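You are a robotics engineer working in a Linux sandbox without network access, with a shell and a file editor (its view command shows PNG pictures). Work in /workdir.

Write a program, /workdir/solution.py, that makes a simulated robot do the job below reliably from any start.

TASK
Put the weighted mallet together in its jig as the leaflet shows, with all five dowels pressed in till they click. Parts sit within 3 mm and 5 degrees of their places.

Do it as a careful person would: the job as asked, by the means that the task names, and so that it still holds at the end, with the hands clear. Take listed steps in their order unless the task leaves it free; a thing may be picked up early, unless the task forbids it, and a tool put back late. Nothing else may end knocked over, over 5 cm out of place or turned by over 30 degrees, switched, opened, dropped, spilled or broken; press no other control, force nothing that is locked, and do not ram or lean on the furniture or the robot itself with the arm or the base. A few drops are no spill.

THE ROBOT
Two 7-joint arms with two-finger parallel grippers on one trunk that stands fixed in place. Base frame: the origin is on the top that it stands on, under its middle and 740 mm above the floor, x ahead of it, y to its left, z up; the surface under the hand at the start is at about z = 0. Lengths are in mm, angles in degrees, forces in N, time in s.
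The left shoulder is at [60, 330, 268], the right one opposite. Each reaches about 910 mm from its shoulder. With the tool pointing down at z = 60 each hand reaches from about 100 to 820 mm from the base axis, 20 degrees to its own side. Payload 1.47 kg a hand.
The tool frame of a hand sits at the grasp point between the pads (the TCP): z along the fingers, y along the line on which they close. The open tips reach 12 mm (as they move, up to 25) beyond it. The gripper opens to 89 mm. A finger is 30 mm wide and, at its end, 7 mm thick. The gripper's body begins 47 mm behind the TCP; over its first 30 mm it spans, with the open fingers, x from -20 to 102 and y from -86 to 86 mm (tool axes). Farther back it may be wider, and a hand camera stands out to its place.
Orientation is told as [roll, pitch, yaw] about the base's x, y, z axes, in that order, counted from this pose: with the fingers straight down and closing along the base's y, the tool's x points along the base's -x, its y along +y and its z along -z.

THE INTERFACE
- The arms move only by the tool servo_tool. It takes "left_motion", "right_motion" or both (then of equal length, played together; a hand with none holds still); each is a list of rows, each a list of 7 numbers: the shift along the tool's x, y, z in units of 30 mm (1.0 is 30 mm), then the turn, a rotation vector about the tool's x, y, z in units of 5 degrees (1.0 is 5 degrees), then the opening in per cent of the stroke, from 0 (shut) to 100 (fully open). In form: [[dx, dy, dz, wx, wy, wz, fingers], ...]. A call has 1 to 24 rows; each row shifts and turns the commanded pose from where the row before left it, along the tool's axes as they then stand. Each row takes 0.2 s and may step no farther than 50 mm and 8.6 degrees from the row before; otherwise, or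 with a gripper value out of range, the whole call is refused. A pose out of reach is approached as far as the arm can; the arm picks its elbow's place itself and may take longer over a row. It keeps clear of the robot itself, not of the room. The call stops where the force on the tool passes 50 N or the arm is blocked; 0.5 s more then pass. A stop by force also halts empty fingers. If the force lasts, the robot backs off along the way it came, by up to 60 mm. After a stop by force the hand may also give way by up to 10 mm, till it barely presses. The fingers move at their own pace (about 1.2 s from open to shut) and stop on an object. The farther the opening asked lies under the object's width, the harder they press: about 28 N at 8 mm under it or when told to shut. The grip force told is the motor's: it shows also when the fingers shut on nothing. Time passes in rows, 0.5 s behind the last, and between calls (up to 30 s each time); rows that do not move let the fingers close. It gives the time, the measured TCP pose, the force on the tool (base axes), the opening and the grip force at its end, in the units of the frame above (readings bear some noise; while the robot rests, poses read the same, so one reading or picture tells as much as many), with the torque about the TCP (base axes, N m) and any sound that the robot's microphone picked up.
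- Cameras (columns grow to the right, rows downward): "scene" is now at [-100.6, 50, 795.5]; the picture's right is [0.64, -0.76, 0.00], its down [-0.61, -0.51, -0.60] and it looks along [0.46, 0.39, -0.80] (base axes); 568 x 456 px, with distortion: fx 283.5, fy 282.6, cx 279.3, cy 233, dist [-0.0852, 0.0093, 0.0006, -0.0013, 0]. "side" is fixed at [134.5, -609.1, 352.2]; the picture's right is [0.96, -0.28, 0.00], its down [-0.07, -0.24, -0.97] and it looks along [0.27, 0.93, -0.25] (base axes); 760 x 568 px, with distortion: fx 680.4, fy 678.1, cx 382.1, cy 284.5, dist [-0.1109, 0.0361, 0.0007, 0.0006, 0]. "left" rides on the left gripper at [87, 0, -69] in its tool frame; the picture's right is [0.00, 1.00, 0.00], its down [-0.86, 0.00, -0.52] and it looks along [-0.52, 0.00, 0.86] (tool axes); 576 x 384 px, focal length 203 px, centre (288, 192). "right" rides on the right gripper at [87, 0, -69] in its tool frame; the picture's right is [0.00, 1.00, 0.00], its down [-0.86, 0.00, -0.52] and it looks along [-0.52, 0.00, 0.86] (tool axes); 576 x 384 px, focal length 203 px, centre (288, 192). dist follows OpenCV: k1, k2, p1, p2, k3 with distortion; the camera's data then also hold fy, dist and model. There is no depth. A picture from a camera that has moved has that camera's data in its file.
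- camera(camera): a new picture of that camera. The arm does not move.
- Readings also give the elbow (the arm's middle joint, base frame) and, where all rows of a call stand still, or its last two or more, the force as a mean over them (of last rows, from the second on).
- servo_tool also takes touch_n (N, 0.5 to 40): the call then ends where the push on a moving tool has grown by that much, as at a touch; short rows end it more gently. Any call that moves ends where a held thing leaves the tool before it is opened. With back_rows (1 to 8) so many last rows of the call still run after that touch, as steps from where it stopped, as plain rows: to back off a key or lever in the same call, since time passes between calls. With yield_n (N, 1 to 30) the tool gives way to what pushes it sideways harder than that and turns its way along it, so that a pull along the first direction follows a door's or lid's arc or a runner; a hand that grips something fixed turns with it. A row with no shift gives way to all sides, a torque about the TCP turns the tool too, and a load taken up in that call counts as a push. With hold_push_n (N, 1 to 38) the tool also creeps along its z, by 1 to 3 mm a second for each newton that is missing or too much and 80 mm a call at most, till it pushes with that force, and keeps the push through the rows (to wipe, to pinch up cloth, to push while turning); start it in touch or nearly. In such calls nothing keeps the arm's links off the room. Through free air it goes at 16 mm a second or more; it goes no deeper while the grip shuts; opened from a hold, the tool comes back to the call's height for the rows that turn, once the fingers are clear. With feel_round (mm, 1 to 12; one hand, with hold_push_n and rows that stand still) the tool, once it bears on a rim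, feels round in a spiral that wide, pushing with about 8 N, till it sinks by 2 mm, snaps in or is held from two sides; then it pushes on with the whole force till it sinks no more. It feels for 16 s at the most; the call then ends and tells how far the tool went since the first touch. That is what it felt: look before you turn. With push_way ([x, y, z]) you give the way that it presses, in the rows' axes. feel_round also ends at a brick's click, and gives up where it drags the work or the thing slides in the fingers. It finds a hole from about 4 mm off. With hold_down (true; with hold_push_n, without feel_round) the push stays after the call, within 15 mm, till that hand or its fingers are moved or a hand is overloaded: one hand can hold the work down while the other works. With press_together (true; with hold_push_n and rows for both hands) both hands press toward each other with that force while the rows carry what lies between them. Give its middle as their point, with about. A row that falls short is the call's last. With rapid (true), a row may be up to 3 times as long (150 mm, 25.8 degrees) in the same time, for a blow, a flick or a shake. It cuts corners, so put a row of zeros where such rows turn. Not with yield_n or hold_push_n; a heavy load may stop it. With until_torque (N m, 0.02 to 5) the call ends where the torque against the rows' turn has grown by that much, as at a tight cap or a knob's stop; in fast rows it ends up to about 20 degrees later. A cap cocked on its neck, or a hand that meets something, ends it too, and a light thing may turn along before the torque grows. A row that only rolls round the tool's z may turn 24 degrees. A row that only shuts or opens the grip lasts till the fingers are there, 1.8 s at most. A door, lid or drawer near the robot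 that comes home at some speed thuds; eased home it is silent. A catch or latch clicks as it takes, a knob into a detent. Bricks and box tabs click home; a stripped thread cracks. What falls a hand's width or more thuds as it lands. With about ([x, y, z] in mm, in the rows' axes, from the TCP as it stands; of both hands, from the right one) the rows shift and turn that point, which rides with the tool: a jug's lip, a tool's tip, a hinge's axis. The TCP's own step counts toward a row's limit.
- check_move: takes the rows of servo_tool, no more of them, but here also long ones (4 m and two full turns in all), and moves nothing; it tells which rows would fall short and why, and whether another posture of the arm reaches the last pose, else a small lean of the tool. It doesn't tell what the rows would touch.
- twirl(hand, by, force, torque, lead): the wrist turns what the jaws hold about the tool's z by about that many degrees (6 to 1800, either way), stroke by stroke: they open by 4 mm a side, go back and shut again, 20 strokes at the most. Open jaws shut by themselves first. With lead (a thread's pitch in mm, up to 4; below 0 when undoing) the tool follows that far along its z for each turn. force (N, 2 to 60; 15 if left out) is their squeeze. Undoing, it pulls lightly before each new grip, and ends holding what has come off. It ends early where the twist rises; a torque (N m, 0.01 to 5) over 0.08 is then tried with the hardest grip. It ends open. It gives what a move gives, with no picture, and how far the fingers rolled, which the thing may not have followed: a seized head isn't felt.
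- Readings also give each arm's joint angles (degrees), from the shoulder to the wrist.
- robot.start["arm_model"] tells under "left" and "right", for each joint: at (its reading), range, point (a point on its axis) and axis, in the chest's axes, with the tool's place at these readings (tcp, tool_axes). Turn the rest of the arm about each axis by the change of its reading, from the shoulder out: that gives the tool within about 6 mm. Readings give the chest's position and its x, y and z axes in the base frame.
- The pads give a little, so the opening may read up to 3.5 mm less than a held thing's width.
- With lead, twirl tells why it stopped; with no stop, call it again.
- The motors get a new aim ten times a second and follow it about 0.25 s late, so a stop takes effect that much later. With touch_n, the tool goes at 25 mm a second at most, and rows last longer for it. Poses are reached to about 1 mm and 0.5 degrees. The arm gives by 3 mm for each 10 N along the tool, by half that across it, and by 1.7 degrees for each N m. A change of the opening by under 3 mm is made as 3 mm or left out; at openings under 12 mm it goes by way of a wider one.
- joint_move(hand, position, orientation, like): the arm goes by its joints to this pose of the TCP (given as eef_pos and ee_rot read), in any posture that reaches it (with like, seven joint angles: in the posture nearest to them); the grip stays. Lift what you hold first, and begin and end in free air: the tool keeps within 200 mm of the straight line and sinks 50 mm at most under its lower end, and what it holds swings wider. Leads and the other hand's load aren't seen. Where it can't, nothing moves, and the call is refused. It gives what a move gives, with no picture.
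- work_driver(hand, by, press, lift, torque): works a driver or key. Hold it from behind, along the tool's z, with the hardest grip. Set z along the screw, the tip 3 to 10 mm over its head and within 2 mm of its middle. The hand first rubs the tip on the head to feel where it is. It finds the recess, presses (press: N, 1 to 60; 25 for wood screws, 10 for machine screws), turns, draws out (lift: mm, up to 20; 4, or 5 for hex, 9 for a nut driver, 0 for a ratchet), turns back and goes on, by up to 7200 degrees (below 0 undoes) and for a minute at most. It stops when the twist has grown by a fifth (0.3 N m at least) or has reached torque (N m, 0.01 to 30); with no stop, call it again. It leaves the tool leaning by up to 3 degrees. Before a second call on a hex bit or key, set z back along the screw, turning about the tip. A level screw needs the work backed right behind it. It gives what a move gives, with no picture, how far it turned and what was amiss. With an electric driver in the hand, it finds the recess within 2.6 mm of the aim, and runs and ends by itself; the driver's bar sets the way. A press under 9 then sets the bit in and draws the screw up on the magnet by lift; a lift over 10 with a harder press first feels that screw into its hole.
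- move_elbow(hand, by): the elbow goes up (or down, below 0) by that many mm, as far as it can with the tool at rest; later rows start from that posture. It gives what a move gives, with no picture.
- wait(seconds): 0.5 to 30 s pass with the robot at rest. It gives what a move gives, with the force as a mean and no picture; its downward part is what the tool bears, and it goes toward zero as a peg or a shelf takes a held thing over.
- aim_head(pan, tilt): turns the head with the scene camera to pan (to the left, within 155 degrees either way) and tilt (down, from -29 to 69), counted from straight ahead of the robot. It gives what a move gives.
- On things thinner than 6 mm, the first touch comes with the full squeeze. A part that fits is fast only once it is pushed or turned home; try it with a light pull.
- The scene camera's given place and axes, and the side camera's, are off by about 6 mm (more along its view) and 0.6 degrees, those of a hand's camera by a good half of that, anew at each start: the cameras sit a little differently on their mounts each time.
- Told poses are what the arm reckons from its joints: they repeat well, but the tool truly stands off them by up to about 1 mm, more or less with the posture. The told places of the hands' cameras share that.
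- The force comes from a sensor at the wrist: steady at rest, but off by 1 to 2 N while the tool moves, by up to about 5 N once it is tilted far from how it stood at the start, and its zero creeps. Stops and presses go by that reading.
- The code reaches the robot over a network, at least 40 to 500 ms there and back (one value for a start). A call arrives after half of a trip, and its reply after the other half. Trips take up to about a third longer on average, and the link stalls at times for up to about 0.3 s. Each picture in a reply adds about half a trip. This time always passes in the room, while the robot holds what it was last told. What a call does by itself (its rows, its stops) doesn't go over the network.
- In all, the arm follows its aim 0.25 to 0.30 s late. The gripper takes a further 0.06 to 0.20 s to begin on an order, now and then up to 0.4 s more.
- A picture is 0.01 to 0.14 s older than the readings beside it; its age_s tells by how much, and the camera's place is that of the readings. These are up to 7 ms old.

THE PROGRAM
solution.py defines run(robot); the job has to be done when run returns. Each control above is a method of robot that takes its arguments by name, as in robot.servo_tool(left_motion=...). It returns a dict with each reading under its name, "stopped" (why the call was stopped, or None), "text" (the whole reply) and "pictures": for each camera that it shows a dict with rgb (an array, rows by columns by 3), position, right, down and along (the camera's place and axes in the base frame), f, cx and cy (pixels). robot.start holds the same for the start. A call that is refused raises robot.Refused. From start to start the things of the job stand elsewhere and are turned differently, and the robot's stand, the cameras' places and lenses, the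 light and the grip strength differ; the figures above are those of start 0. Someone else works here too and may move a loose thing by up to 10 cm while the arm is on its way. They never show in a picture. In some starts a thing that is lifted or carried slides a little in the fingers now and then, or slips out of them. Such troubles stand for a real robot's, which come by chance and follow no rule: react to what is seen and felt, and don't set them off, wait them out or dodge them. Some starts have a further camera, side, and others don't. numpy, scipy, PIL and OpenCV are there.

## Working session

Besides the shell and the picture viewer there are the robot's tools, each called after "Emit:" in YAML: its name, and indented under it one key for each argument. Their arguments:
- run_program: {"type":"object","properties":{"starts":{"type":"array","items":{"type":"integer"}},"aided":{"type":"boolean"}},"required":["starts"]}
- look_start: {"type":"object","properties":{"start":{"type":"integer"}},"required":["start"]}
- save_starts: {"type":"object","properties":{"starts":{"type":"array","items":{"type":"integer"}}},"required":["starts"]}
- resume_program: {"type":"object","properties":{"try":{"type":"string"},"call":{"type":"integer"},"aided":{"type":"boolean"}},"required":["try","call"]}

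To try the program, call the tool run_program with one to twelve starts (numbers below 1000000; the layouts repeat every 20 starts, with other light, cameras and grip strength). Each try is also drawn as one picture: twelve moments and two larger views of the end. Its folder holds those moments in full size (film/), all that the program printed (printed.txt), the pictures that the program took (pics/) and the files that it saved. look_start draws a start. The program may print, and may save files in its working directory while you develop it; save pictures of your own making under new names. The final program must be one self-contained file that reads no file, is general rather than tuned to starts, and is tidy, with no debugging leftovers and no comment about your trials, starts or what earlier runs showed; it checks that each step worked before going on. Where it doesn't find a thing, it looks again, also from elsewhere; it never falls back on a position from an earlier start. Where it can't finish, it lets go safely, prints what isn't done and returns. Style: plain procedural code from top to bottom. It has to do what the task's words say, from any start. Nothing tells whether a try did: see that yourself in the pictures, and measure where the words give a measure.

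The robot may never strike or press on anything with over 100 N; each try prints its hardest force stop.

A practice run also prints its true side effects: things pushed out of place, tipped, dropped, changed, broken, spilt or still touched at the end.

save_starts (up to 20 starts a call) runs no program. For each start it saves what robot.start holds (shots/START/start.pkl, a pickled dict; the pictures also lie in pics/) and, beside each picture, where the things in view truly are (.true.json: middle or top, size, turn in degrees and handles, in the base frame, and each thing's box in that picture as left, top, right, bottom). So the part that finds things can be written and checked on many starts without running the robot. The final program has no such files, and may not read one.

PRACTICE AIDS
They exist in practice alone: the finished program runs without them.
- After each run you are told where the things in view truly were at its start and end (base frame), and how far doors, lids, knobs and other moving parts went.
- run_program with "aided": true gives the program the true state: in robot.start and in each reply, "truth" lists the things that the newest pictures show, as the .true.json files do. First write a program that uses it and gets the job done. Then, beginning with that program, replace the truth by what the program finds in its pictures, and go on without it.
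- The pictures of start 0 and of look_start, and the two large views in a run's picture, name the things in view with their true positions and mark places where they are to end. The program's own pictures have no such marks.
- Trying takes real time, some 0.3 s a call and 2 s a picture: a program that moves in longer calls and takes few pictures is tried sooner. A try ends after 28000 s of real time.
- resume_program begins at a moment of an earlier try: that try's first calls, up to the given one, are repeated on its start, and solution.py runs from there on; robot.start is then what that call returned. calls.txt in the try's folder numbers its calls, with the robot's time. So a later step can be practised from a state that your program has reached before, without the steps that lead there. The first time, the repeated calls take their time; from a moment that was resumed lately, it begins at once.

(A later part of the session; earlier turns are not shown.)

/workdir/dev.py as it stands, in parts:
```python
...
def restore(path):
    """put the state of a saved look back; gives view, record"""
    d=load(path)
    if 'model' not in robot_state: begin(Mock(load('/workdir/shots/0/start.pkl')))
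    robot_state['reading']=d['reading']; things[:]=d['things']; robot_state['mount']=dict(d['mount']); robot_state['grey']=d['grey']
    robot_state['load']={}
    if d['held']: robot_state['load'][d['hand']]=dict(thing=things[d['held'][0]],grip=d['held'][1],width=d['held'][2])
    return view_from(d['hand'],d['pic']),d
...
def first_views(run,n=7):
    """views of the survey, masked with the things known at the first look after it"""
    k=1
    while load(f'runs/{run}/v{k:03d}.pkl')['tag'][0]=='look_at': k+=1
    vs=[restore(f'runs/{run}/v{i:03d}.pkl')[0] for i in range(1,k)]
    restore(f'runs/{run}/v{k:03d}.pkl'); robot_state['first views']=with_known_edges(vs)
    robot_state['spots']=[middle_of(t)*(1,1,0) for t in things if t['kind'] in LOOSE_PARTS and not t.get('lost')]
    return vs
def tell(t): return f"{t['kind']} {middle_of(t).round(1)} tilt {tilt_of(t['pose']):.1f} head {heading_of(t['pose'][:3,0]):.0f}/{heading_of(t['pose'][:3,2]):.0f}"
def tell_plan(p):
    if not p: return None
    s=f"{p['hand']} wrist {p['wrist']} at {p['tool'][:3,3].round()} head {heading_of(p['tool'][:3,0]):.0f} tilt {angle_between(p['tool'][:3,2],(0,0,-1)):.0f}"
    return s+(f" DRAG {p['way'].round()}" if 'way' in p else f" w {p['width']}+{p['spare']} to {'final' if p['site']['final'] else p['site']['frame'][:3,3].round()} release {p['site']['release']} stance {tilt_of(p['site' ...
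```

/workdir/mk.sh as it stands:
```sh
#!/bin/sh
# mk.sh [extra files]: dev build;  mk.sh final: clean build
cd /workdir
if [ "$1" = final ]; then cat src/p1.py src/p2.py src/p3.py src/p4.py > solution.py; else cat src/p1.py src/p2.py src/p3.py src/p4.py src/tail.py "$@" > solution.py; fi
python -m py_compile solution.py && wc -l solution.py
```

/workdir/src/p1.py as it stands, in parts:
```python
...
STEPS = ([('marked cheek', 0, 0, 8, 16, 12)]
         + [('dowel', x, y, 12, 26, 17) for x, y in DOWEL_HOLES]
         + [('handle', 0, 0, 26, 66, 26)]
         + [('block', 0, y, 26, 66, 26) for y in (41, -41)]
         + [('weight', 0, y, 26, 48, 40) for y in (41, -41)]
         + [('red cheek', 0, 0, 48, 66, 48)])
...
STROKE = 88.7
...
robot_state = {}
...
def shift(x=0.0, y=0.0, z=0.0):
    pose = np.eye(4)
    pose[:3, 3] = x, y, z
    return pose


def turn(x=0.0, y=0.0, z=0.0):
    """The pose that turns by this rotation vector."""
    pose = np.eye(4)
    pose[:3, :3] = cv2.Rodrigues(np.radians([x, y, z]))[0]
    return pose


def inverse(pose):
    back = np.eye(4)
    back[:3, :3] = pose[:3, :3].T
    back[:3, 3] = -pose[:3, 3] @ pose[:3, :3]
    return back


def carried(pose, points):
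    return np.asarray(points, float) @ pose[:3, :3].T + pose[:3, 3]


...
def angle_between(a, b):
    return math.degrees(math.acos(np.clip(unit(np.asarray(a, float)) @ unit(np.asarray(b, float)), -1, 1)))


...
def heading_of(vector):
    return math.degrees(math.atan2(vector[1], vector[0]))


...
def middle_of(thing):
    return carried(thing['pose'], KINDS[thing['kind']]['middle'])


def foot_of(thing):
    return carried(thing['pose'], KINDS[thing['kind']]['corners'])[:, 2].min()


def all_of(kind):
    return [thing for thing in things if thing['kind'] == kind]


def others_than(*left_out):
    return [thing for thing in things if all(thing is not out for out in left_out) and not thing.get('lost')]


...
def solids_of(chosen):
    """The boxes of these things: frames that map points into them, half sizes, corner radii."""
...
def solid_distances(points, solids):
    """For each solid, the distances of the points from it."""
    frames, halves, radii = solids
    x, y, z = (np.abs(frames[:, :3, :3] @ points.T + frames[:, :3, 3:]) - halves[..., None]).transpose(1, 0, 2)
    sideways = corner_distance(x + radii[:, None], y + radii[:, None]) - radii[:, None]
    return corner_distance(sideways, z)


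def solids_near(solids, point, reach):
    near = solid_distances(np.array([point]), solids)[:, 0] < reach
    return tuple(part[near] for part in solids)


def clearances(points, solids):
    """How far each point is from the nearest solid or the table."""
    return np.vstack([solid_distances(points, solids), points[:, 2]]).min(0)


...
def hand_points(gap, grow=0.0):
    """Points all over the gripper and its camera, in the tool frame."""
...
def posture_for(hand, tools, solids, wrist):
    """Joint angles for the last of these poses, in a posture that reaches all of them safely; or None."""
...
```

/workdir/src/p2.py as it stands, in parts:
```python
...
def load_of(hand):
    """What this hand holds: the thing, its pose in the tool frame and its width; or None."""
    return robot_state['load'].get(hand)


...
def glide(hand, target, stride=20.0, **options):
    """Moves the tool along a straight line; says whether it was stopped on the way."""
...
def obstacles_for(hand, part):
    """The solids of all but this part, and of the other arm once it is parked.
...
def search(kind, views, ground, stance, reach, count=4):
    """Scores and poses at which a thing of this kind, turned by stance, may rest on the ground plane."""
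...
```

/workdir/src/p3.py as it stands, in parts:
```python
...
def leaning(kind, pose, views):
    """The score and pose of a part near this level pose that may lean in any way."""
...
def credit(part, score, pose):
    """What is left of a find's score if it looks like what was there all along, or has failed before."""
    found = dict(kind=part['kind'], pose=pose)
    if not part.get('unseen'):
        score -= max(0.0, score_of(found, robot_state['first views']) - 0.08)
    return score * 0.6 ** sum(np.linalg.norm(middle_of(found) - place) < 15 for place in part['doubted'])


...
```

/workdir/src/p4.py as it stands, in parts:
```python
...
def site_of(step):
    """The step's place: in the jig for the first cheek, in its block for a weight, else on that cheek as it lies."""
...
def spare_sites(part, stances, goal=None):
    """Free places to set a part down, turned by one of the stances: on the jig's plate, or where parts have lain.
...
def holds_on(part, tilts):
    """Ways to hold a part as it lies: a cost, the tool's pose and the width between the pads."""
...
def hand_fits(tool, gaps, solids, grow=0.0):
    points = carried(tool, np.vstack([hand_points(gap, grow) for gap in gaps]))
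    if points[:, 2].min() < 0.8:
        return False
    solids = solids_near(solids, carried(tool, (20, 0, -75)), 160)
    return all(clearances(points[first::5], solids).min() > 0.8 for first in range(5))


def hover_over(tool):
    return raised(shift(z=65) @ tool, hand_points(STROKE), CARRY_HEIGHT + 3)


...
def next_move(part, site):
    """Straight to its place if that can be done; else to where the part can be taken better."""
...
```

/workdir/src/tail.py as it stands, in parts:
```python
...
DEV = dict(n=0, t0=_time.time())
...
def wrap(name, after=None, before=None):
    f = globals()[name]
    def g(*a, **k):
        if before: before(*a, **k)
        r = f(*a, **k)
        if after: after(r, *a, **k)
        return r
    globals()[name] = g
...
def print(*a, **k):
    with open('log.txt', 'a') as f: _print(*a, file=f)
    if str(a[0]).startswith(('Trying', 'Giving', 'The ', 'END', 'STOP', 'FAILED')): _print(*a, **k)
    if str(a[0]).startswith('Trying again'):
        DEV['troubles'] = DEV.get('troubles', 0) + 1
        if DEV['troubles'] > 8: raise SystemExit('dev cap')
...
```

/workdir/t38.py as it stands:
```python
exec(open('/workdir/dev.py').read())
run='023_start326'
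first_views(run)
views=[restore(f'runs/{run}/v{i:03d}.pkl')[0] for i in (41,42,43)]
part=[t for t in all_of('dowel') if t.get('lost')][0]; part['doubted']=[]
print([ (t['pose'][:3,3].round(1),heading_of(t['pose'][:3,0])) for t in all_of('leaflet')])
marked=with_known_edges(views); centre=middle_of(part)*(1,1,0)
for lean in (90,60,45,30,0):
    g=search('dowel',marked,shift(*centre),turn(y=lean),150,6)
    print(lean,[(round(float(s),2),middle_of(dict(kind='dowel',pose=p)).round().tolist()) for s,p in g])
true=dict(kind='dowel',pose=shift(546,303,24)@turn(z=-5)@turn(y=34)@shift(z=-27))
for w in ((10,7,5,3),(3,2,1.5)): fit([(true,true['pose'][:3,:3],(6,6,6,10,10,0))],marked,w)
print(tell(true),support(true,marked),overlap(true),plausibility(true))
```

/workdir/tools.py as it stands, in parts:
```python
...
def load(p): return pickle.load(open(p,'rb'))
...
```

```bash
cd /workdir && cat >> t38.py <<'E'
for leaflet in all_of('leaflet')[:1]:
    along=carried(inverse(leaflet['pose']),centre)[1]
    face=leaflet['pose']@shift(0,along,30)@turn(y=-90)
    t=time.time()
    g=search('dowel',marked,face,turn(y=90),150,6)
    for s,p in g:
        th=dict(kind='dowel',pose=p); 
        s2,p2=leaning('dowel',p,marked)
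        print(round(float(s),2),tell(th),round(foot_of(th),1),'->',round(s2,2),round(credit(part,s2,p2),2),tell(dict(kind='dowel',pose=p2)),time.time()-t)
part.update(pose=true['pose'],lost=False,failed=[],refused=[])
print(tell_plan(next_move(part,site_of(STEPS[5]))))
E
python t38.py | tail -8
```

```text
45 [(0.15, [555.0, 160.0, 22.0]), (0.14, [570.0, 159.0, 22.0])]
30 [(0.15, [553.0, 165.0, 25.0]), (0.13, [481.0, 349.0, 25.0]), (0.13, [573.0, 427.0, 25.0]), (0.12, [580.0, 412.0, 25.0])]
0 [(0.24, [337.0, 178.0, 27.0]), (0.23, [550.0, 193.0, 27.0]), (0.2, [561.0, 177.0, 27.0]), (0.16, [558.0, 300.0, 27.0]), (0.16, [574.0, 406.0, 27.0]), (0.16, [399.0, 216.0, 27.0])]
dowel [545.5 302.   24.4] tilt 34.1 head -5/-8 (np.float64(0.7426495775372324), np.float64(0.6857205456195976)) 0.7818689647721921 1.0
0.22 dowel [557.7 181.3  35.7] tilt 143.8 head -3/170 11.8 -> 0.16 0.11 dowel [557.4 179.4  49. ] tilt 140.7 head -4/156 0.8444550037384033
0.19 dowel [561.6 414.   22.4] tilt 76.7 head -3/77 11.6 -> 0.08 -0.0 dowel [558.5 408.6  45.5] tilt 47.9 head 16/81 1.367140531539917
0.19 dowel [572.9 395.3  39.3] tilt 117.6 head -3/109 23.1 -> 0.21 0.02 dowel [573.5 396.8  47.6] tilt 124.8 head -18/111 2.003756284713745
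0.17 dowel [572.4 417.8  36.9] tilt 117.6 head -3/109 20.7 -> 0.23 0.19 dowel [575.1 404.2  53.8] tilt 126.3 head -9/108 2.5936827659606934Traceback (most recent call last):
  File "/workdir/t38.py", line 24, in <module>
    print(tell_plan(next_move(part,site_of(STEPS[5]))))
                    ~~~~~~~~~^^^^^^^^^^^^^^^^^^^^^^^^
  File "sol", line 1399, in next_move
Trouble: there is no way to take hold of the dowel
```

```bash
cd /workdir && cat > t39.py <<'E'
exec(open('/workdir/dev.py').read())
run='023_start326'
first_views(run)
views=[restore(f'runs/{run}/v{i:03d}.pkl')[0] for i in (41,42,43)]
part=[t for t in all_of('dowel') if t.get('lost')][0]
part.update(pose=shift(545.5,302,24.4)@turn(z=-8)@turn(y=34)@shift(z=-27),lost=False,failed=[],refused=[],doubted=[])
solids=obstacles_for('left',part); near=solids_near(solids,middle_of(part),300)
site=site_of(STEPS[5]); st=spare_sites(part,[shift()],site); print([(s['frame'][:3,3].round().tolist(),len(s['spins'])) for s in st])
for tilt in (0,25,-25,40,-40,55,-55):
    H=holds_on(part,(tilt,)); ok=[h for h in H if hand_fits(h[1],[h[2]+5],near)]
    ok2=[h for h in ok if hand_fits(hover_over(h[1]),[STROKE],solids,8)]
    ok3=[h for h in ok2 if any(posture_for('left',[h[1],hover_over(h[1])],solids,w) is not None for w in (0,1,-1))]
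    print(tilt,len(H),len(ok),len(ok2),len(ok3),[(round(heading_of(h[1][:3,0])),round(angle_between(h[1][:3,2],(0,0,-1)))) for h in ok2[:3]])
E
python t39.py; python - <<'E'
exec(open('/workdir/dev.py').read())
import glob
for run in sorted(glob.glob('runs/01[68]_start*'))+['runs/023_start326']:
    d=load(run+'/v012.pkl'); 
    tr=None
    for k in range(1,12):
        t=[i for i in load(f'{run}/v{k:03d}.pkl')['truth'] or [] if i['name']=='leaflet' and i['centre'][1]>-100]
        if t: tr=t[0]; break
    if tr is None: continue
    l=min((t for t in d['things'] if t['kind']=='leaflet'),key=lambda t:np.linalg.norm(t['pose'][:2,3]-tr['centre'][:2]))
    print(carried(inverse(l['pose']),tr['centre']).round().tolist(), round(heading_of(l['pose'][:3,1])-90-(tr['yaw']+90),1),end='; ')
E
```

```text
[([355.0, 350.0, 16.0], 8), ([355.0, 296.0, 16.0], 8), ([355.0, 404.0, 16.0], 8), ([194.0, 530.0, 0.0], 8)]
0 50 0 0 0 []
25 50 0 0 0 []
-25 50 0 0 0 []
40 50 0 0 0 []
-40 50 0 0 0 []
55 50 0 0 0 []
-55 50 0 0 0 []
[-1.0, 7.0, 164.0] 0.0; [-3.0, 12.0, 162.0] 0.1; [-3.0, -7.0, 162.0] 0.1; [-3.0, -0.0, 162.0] 1.1; [-2.0, 1.0, 163.0] -0.2; [-2.0, 9.0, 163.0] -0.0; [-4.0, -7.0, 162.0] 1.2; [-1.0, -10.0, 163.0] 0.9; [-3.0, -5.0, 162.0] -0.9; [-2.0, 0.0, 163.0] 0.0; [-2.0, 4.0, 163.0] -0.1; [-3.0, 6.0, 162.0] 0.0; [-2.0, 12.0, 163.0] -0.9; [-3.0, -5.0, 162.0] 0.2; [-3.0, -0.0, 162.0] 1.0; [-4.0, 3.0, 162.0] 0.9; [-2.0, -5.0, 163.0] -0.1; [-2.0, -9.0, 163.0] 0.4; [-1.0, -1.0, 163.0] 1.0; [-2.0, 9.0, 163.0] -0.7; [-2.0, 1.0, 163.0] 0.8; [-2.0, 2.0, 163.0] 0.1; [-2.0, 4.0, 163.0] 0.4; [-2.0, 14.0, 163.0] -0.8; [-1.0, 11.0, 163.0] -0.3; 
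```

```bash
cd /workdir && cat >> t39.py <<'E'
print(tell(part))
for tilt in (40,-40):
  for h in holds_on(part,(tilt,))[:25:5]:
    pts=carried(h[1],hand_points(h[2]+5))
    print(tilt,h[1][:3,3].round(),h[1][:3,2].round(2),h[1][:3,0].round(2),[(t['kind'],round(solid_distances(pts,solids_of([t])).min(),1)) for t in others_than(part) if solid_distances(pts,solids_of([t])).min()<3])
E
python t39.py | tail -11
```

```text
dowel [545.5 302.   24.4] tilt 34.0 head -8/-8
40 [556. 301.  51.] [ 0.1  -0.01 -0.99] [ 0.98 -0.14  0.1 ] [('leaflet', np.float64(-23.1))]
40 [560. 300.  48.] [ 0.1  -0.01 -0.99] [ 0.98 -0.14  0.1 ] [('leaflet', np.float64(-28.4))]
40 [551. 301.  54.] [ 0.1  -0.01 -0.99] [ 0.98 -0.14  0.1 ] [('leaflet', np.float64(-17.9))]
40 [564. 299.  45.] [ 0.1  -0.01 -0.99] [ 0.98 -0.14  0.1 ] [('leaflet', np.float64(-33.6))]
40 [547. 302.  57.] [ 0.1  -0.01 -0.99] [ 0.98 -0.14  0.1 ] [('leaflet', np.float64(-12.6))]
-40 [566. 299.  44.] [-0.95  0.13 -0.28] [ 0.27 -0.04 -0.96] [('leaflet', np.float64(-77.8))]
-40 [570. 298.  41.] [-0.95  0.13 -0.28] [ 0.27 -0.04 -0.96] [('leaflet', np.float64(-77.3))]
-40 [562. 300.  47.] [-0.95  0.13 -0.28] [ 0.27 -0.04 -0.96] [('leaflet', np.float64(-77.5))]
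-40 [575. 298.  38.] [-0.95  0.13 -0.28] [ 0.27 -0.04 -0.96] [('leaflet', np.float64(-77.9))]
-40 [557. 300.  50.] [-0.95  0.13 -0.28] [ 0.27 -0.04 -0.96] [('leaflet', np.float64(-77.7))]
```

```bash
cd /workdir && cat >> t39.py <<'E'
print('---')
R=[]
for tilt in (40,-40,25,-25):
  for h in holds_on(part,(tilt,)):
    pts=carried(h[1],hand_points(h[2]+5)); c=clearances(pts,near)
    R.append((round(c.min(),1),tilt,h[1][:3,3].round().tolist(),h[1][:3,0].round(2).tolist(),carried(inverse(h[1]),pts[c.argmin()]).round().tolist(),[t['kind'] for t in others_than(part) if solid_distances(pts,solids_of([t])).min()<1]))
for r in sorted(R,reverse=True)[:5]: print(r)
E
python t39.py | sed -n '/---/,$p'
```

```text
---
(np.float64(-1.3), -25, [560.0, 300.0, 73.0], [-0.98, 0.14, 0.16], [-15.0, 15.0, 25.0], ['leaflet'])
(np.float64(-1.4), -25, [559.0, 300.0, 71.0], [-0.98, 0.14, 0.16], [-15.0, 15.0, 25.0], ['leaflet'])
(np.float64(-1.5), -25, [558.0, 300.0, 69.0], [-0.98, 0.14, 0.16], [-15.0, 15.0, 25.0], ['leaflet'])
(np.float64(-1.7), -25, [553.0, 301.0, 62.0], [-0.98, 0.14, 0.16], [-15.0, 15.0, 25.0], ['leaflet'])
(np.float64(-2.0), -25, [549.0, 302.0, 56.0], [-0.98, 0.14, 0.16], [-15.0, 15.0, 25.0], ['leaflet'])
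```

```bash
cd /workdir && cat > src/x_miss.py <<'E'
MISS = [(-1.5, 0), (-2.2, 0), (2.2, 0), (0, 2.2), (-3.2, 1)]
def after_aim(r, hand, site):
    part = load_of(hand)['thing']
    if part['kind'] == 'dowel' and not part.get('missed'):
        part['missed'] = True
        d = MISS[(DEV.setdefault('m', DEV['n']) + len([t for t in all_of('dowel') if t.get('fixed')])) % 5]
        print('  pick MISS', d)
        glide(hand, shift(*d) @ robot_state['aim'][hand], 0.5)
wrap('aim_at', after_aim)
def stop_at(steps):
    if steps[0][0] == 'handle': raise SystemExit('dowels done')
wrap('do_step', before=stop_at)
E
./mk.sh src/x_miss.py
```

```text
1835 solution.py
```

Emit:
run_program:
  starts: [305,326,368,109]
  aided: true

```text
start 305: the program ran to its end; ended at 779 s after 411 calls; force stops 0; side effects: none; picture: runs/030_start305/film.png
truly, at the start (base frame, mm): marked cheek middle [213.0, 362.0, 9.0], turned -54.0 degrees; mallet handle middle [329.0, 242.0, 11.0], turned -93.0 degrees; red cheek middle [449.0, 376.0, 9.0], turned -90.0 degrees; core block middle [98.0, -188.0, 11.0], turned 160.0 degrees; brass weight middle [461.0, -37.0, 11.0], turned 1.0 degrees; core block middle [538.0, -184.0, 11.0], turned -159.0 degrees; brass weight middle [437.0, -109.0, 11.0], turned -121.0 degrees; dowel middle [258.0, -38.0, 31.0], turned -90.0 degrees; dowel middle [294.0, -82.0, 31.0], turned -90.0 degrees; dowel middle [330.0, -38.0, 31.0], turned -90.0 degrees; dowel middle [366.0, -82.0, 31.0], turned -90.0 degrees; dowel middle [402.0, -38.0, 31.0], turned -90.0 degrees; leaflet middle [601.0, 84.0, 133.0], turned -93.0 degrees; vice screw middle [326.0, -301.0, 18.0], turned -89.0 degrees; vice screw middle [326.0, -371.0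, 18.0], turned -91.0 degrees; vice screw middle [326.0, -436.0, 18.0], turned -88.0 degrees
truly, at the end (base frame, mm): marked cheek middle [415.0, 100.0, 17.0], turned 90.0 degrees; mallet handle middle [329.0, 242.0, 11.0], turned -93.0 degrees; red cheek middle [449.0, 376.0, 9.0], turned -90.0 degrees; core block middle [98.0, -188.0, 11.0], turned 160.0 degrees; brass weight middle [461.0, -37.0, 11.0], turned 1.0 degrees; core block middle [538.0, -184.0, 11.0], turned -159.0 degrees; brass weight middle [437.0, -109.0, 11.0], turned -121.0 degrees; dowel middle [395.0, 141.0, 39.0], turned -82.0 degrees; dowel middle [395.0, 59.0, 39.0], turned -90.0 degrees; dowel middle [415.0, 100.0, 39.0], turned -76.0 degrees; dowel middle [434.0, 141.0, 38.0], turned -79.0 degrees; dowel middle [434.0, 59.0, 38.0], turned -29.0 degrees; leaflet middle [601.0, 84.0, 133.0], turned -93.0 degrees; vice screw middle [326.0, -436.0, 18.0], turned -88.0 degrees; vice screw middle [326.0, -371.0, 18.0], turned -91.0 degrees; vice screw middle [326.0, -301.0, 18.0], turned -89.0 degrees
Trying again, as the fingers did not get down to the marked cheek.
Trying again, as the part has slid too far in the fingers.
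Trying again, as the dowel is not where it was.
STOP dowels done
END [778s] real 375 looks 57

start 326: the program ran to its end; ended at 610 s after 412 calls; force stops 0; side effects: none; picture: runs/030_start326/film.png
truly, at the start (base frame, mm): marked cheek middle [193.0, 530.0, 9.0], turned 15.0 degrees; mallet handle middle [183.0, 254.0, 11.0], turned 0.0 degrees; red cheek middle [369.0, 561.0, 9.0], turned 12.0 degrees; core block middle [324.0, 72.0, 11.0], turned 101.0 degrees; brass weight middle [247.0, 67.0, 11.0], turned -114.0 degrees; core block middle [438.0, 51.0, 11.0], turned -131.0 degrees; brass weight middle [238.0, 247.0, 11.0], turned 61.0 degrees; dowel middle [308.0, 212.0, 31.0], turned -90.0 degrees; dowel middle [344.0, 168.0, 31.0], turned -90.0 degrees; dowel middle [380.0, 212.0, 31.0], turned -90.0 degrees; dowel middle [416.0, 168.0, 31.0], turned -90.0 degrees; dowel middle [452.0, 212.0, 31.0], turned -90.0 degrees; vice screw middle [376.0, -51.0, 18.0], turned -89.0 degrees; vice screw middle [376.0, -121.0, 18.0], turned -91.0 degrees; vice screw middle [376.0, -186.0, 18.0], turned -88.0 degrees; leaflet middle [639.0, 284.0, 133.0], turned -93.0 degrees
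truly, at the end (base frame, mm): marked cheek middle [466.0, 349.0, 17.0], turned 90.0 degrees; mallet handle middle [183.0, 254.0, 11.0], turned 0.0 degrees; red cheek middle [369.0, 561.0, 9.0], turned 12.0 degrees; core block middle [324.0, 72.0, 11.0], turned 101.0 degrees; brass weight middle [247.0, 67.0, 11.0], turned -114.0 degrees; core block middle [438.0, 51.0, 11.0], turned -131.0 degrees; brass weight middle [238.0, 247.0, 11.0], turned 61.0 degrees; dowel middle [446.0, 390.0, 38.0], turned -76.0 degrees; dowel middle [446.0, 308.0, 39.0], turned -76.0 degrees; dowel middle [466.0, 349.0, 39.0], turned -88.0 degrees; dowel middle [485.0, 390.0, 38.0], turned -82.0 degrees; dowel middle [485.0, 308.0, 38.0], turned 104.0 degrees; leaflet middle [639.0, 284.0, 133.0], turned -93.0 degrees; padauk socket knob middle [365.0, -532.0, 17.0], turned -68.0 degrees; vice screw middle [376.0, -186.0, 18.0], turned -88.0 degrees; vice screw middle [376.0, -51.0, 18.0], turned -89.0 degrees
Trying again, as the part met something on the way to its place.
Trying again, as the dowel is not where it was.
STOP dowels done
END [610s] real 315 looks 63

start 368: the program ran to its end; ended at 487 s after 295 calls; force stops 0; side effects: none; picture: runs/030_start368/film.png
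truly, at the start (base frame, mm): marked cheek middle [162.0, 474.0, 9.0], turned 44.0 degrees; mallet handle middle [391.0, 414.0, 11.0], turned -94.0 degrees; red cheek middle [434.0, 518.0, 9.0], turned 26.0 degrees; core block middle [162.0, 73.0, 11.0], turned 90.0 degrees; brass weight middle [327.0, -30.0, 11.0], turned -71.0 degrees; core block middle [572.0, 50.0, 11.0], turned 132.0 degrees; brass weight middle [500.0, 106.0, 11.0], turned 62.0 degrees; dowel middle [308.0, 112.0, 31.0], turned -90.0 degrees; dowel middle [344.0, 68.0, 31.0], turned -90.0 degrees; dowel middle [380.0, 112.0, 31.0], turned -90.0 degrees; dowel middle [416.0, 68.0, 31.0], turned -90.0 degrees; dowel middle [452.0, 112.0, 31.0], turned -90.0 degrees; leaflet middle [655.0, 333.0, 133.0], turned -94.0 degrees; vice screw middle [376.0, -151.0, 18.0], turned -89.0 degrees; vice screw middle [376.0, -221.0, 18.0], turned -91.0 degrees
truly, at the end (base frame, mm): marked cheek middle [465.0, 251.0, 17.0], turned 90.0 degrees; mallet handle middle [391.0, 414.0, 11.0], turned -94.0 degrees; red cheek middle [434.0, 518.0, 9.0], turned 26.0 degrees; core block middle [162.0, 73.0, 11.0], turned 90.0 degrees; brass weight middle [327.0, -30.0, 11.0], turned -71.0 degrees; core block middle [572.0, 50.0, 11.0], turned 132.0 degrees; brass weight middle [500.0, 106.0, 11.0], turned 62.0 degrees; dowel middle [445.0, 291.0, 39.0], turned -90.0 degrees; dowel middle [446.0, 210.0, 39.0], turned -75.0 degrees; dowel middle [465.0, 251.0, 39.0], turned -88.0 degrees; dowel middle [485.0, 292.0, 39.0], turned -89.0 degrees; dowel middle [485.0, 210.0, 39.0], turned -78.0 degrees; leaflet middle [655.0, 333.0, 133.0], turned -94.0 degrees; vice screw middle [376.0, -286.0, 18.0], turned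 -88.0 degrees; vice screw middle [376.0, -221.0, 18.0], turned -91.0 degrees; padauk socket knob middle [365.0, -632.0, 17.0], turned -68.0 degrees
STOP dowels done
END [487s] real 233 looks 37

start 109: the program ran to its end; ended at 484 s after 322 calls; force stops 0; side effects: none; picture: runs/030_start109/film.png
truly, at the start (base frame, mm): marked cheek middle [231.0, 488.0, 9.0], turned 155.0 degrees; mallet handle middle [349.0, 384.0, 11.0], turned -87.0 degrees; red cheek middle [491.0, 524.0, 9.0], turned -80.0 degrees; core block middle [318.0, -8.0, 11.0], turned 126.0 degrees; brass weight middle [217.0, -10.0, 11.0], turned -167.0 degrees; core block middle [583.0, -18.0, 11.0], turned -45.0 degrees; brass weight middle [539.0, 61.0, 11.0], turned 36.0 degrees; dowel middle [308.0, 112.0, 31.0], turned -90.0 degrees; dowel middle [344.0, 68.0, 31.0], turned -90.0 degrees; dowel middle [380.0, 112.0, 31.0], turned -90.0 degrees; dowel middle [416.0, 68.0, 31.0], turned -90.0 degrees; dowel middle [452.0, 112.0, 31.0], turned -90.0 degrees; vice screw middle [376.0, -151.0, 18.0], turned -89.0 degrees; vice screw middle [376.0, -221.0, 18.0], turned -91.0 degrees; vice screw middle [376.0, -286.0, 18.0], turned -88.0 degrees; leaflet middle [666.0, 341.0, 133.0], turned -94.0 degrees
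truly, at the end (base frame, mm): marked cheek middle [465.0, 251.0, 17.0], turned -89.0 degrees; mallet handle middle [349.0, 384.0, 11.0], turned -87.0 degrees; red cheek middle [491.0, 524.0, 9.0], turned -80.0 degrees; core block middle [318.0, -8.0, 11.0], turned 126.0 degrees; brass weight middle [217.0, -10.0, 11.0], turned -167.0 degrees; core block middle [583.0, -18.0, 11.0], turned -45.0 degrees; brass weight middle [539.0, 61.0, 11.0], turned 36.0 degrees; dowel middle [445.0, 292.0, 39.0], turned -89.0 degrees; dowel middle [446.0, 210.0, 39.0], turned -89.0 degrees; dowel middle [465.0, 251.0, 39.0], turned -75.0 degrees; dowel middle [484.0, 292.0, 38.0], turned -83.0 degrees; dowel middle [485.0, 210.0, 39.0], turned -86.0 degrees; leaflet middle [666.0, 341.0, 133.0], turned -94.0 degrees; vice screw middle [376.0, -286.0, 18.0], turned -88.0 degrees; vice screw middle [376.0, -221.0, 18.0], turned -91.0 degrees; padauk socket knob middle [365.0, -632.0, 17.0], turned -68.0 degrees
STOP dowels done
END [484s] real 243 looks 47
```

```bash
cd /workdir && for s in 305 326 368 109; do echo == $s; grep -E "^(STEP|Trying|  pick|  lowered|    REFUSED|  seek found|  pressed)" runs/030_start$s/log.txt | grep -v "pick left final head 0 tilt 0 w 10" | sed 's/ (release.*//; s/real.*//' | cut -c1-110 | tr '\n' ' ' | sed 's/STEP/\nSTEP/g; s/  */ /g'; echo; done
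```

```text
== 305

STEP ('marked cheek', 0, 0) [63s] pick left final head -54 tilt 10 w 58.0+12 tcp [-0.0, 20.4, 29.4] Trying again, as the fingers did not get down to the marked cheek. pick left spare [304.0, 100.0, 16.0] head -54 tilt 12 w 58.0+12 tcp [0.0, -1.3, 26.8] pick left final head 0 tilt 0 w 58.0+12 tcp [0.0, 0.0, 27.1] lowered True height 3.7 
STEP ('dowel', -19.5, 41) [182s] pick MISS (2.2, 0) lowered True height 3.2 pressed 28: felt -0.2 
STEP ('dowel', -19.5, -41) [265s] pick MISS (0, 2.2) lowered True height 4.8 pressed 28: felt -1.2 
STEP ('dowel', 0, 0) [334s] pick MISS (-3.2, 1) lowered False height 9.7 lowered True height 3.1 pressed 28: felt -1.0 
STEP ('dowel', 19.5, 41) [431s] pick MISS (-1.5, 0) lowered True height -0.7 pressed 12: felt -1.3 
STEP ('dowel', 19.5, -41) [512s] pick MISS (-2.2, 0) lowered False height 10.9 lowered False height 21.4 Trying again, as the part has slid too far in the fingers. Trying again, as the dowel is not where it was. seek found dowel [326.8, 98.4, 21.0] yaw 178.5 tilt 90.0 | err [-0.2, -0.6, 0.0] ttilt 90 pick left spare [304.0, 46.0, 16.0] head 179 tilt 45 w 10+11 tcp [-26.3, 0.0, 19.9] lowered True height 0.2 pressed 12: felt -1.5 
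== 326

STEP ('marked cheek', 0, 0) [48s] pick left final head 14 tilt 0 w 58.0+12 tcp [0.0, 0.0, 27.1] lowered True height 3.7 
STEP ('dowel', -19.5, 41) [96s] pick MISS (-1.5, 0) lowered False height 10.4 lowered True height 3.0 pressed 12: felt -1.0 
STEP ('dowel', -19.5, -41) [183s] pick MISS (-2.2, 0) lowered False height 11.0 lowered True height 4.4 pressed 28: felt -0.5 
STEP ('dowel', 0, 0) [266s] pick MISS (2.2, 0) lowered True height 4.2 pressed 28: felt -0.2 
STEP ('dowel', 19.5, 41) [321s] pick MISS (0, 2.2) lowered True height 5.5 pressed 28: felt -1.1 
STEP ('dowel', 19.5, -41) [386s] pick MISS (-3.2, 1) lowered False height 11.7 lowered False height 22.5 lowered False height 22.7 Trying again, as the part met something on the way to its place. Trying again, as the dowel is not where it was. seek found dowel [371.9, 350.3, 21.0] yaw 2.6 tilt 90.0 | err [-1.1, -0.7, 0.0] ttilt 90 pick left spare [355.0, 295.0, 16.0] head -174 tilt 45 w 10+11 tcp [-26.3, 0.0, 34.1] lowered True height 0.1 pressed 12: felt -1.0 
== 368

STEP ('marked cheek', 0, 0) [50s] pick left final head 44 tilt 10 w 58.0+12 tcp [0.0, -1.1, 29.4] lowered True height 3.2 
STEP ('dowel', -19.5, 41) [102s] pick MISS (-1.5, 0) lowered True height 5.1 pressed 28: felt -0.4 
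STEP ('dowel', -19.5, -41) [162s] pick MISS (-2.2, 0) lowered False height 13.2 lowered True height 4.0 pressed 28: felt -0.4 
STEP ('dowel', 0, 0) [259s] pick MISS (2.2, 0) lowered True height 5.0 pressed 28: felt 0.2 
STEP ('dowel', 19.5, 41) [323s] pick MISS (0, 2.2) lowered True height 4.2 pressed 28: felt -0.5 
STEP ('dowel', 19.5, -41) [392s] pick MISS (-3.2, 1) lowered False height 13.3 lowered True height 4.7 pressed 28: felt -0.5 
== 109

STEP ('marked cheek', 0, 0) [48s] pick left final head -25 tilt 0 w 58.0+12 tcp [0.0, 0.0, 27.1] lowered False height 1.1 lowered True height 1.7 
STEP ('dowel', -19.5, 41) [142s] pick MISS (2.2, 0) lowered True height 4.9 pressed 28: felt -0.8 
STEP ('dowel', -19.5, -41) [204s] pick MISS (0, 2.2) lowered True height 4.8 pressed 28: felt -0.3 
STEP ('dowel', 0, 0) [262s] pick MISS (-3.2, 1) lowered False height 12.8 lowered True height 4.3 pressed 28: felt -1.2 
STEP ('dowel', 19.5, 41) [352s] pick MISS (-1.5, 0) lowered True height 0.8 pressed 12: felt -1.6 
STEP ('dowel', 19.5, -41) [419s] pick MISS (-2.2, 0) lowered True height 3.2 pressed 28: felt -0.7 
```

```bash
cd /workdir && ls && ls src bak && wc -l src/*.py && cat mk.sh
```

```text
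P0.pkl
__pycache__
armshape.py
ba.py
ba2.py
ba3.py
bak
base.py
col.py
dev.py
e1.py
e2.py
e3.py
e4.py
e5.py
e6.py
e7.py
e8.py
e9.py
ed.py
ex1.py
ex2.py
ex3.py
ex4.py
kin0.py
lay.py
mk.sh
nominal.py
pics
pq.sh
pr.sh
runs
sh.py
shots
show.sh
solution.py
src
start0
starts.txt
t1.py
t10.py
t11.py
t12.py
t13.py
t14.py
t15.py
t16.py
t17.py
t18.py
t19.py
t2.py
t20.py
t21.py
t22.py
t23.py
t24.py
t25.py
t26.py
t27.py
t28.py
t29.py
t3.py
t30.py
t31.py
t32.py
t33.py
t34.py
t35.py
t36.py
t37.py
t38.py
t39.py
t4.py
t5.py
t6.py
t7.py
t8.py
t9.py
tools.py
v
bak:
final_022.py
src_a
src_b
src_c
src_d
src_e
src_f

src:
p1.py
p2.py
p3.py
p4.py
tail.py
x_drag.py
x_drop.py
x_flip.py
x_loud.py
x_miss.py
x_probe.py
x_right.py
  396 src/p1.py
  480 src/p2.py
  308 src/p3.py
  529 src/p4.py
  110 src/tail.py
   20 src/x_drag.py
   31 src/x_drop.py
   40 src/x_flip.py
    1 src/x_loud.py
   12 src/x_miss.py
   32 src/x_probe.py
   32 src/x_right.py
 1991 total
#!/bin/sh
# mk.sh [extra files]: dev build;  mk.sh final: clean build
cd /workdir
if [ "$1" = final ]; then cat src/p1.py src/p2.py src/p3.py src/p4.py > solution.py; else cat src/p1.py src/p2.py src/p3.py src/p4.py src/tail.py "$@" > solution.py; fi
python -m py_compile solution.py && wc -l solution.py
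```

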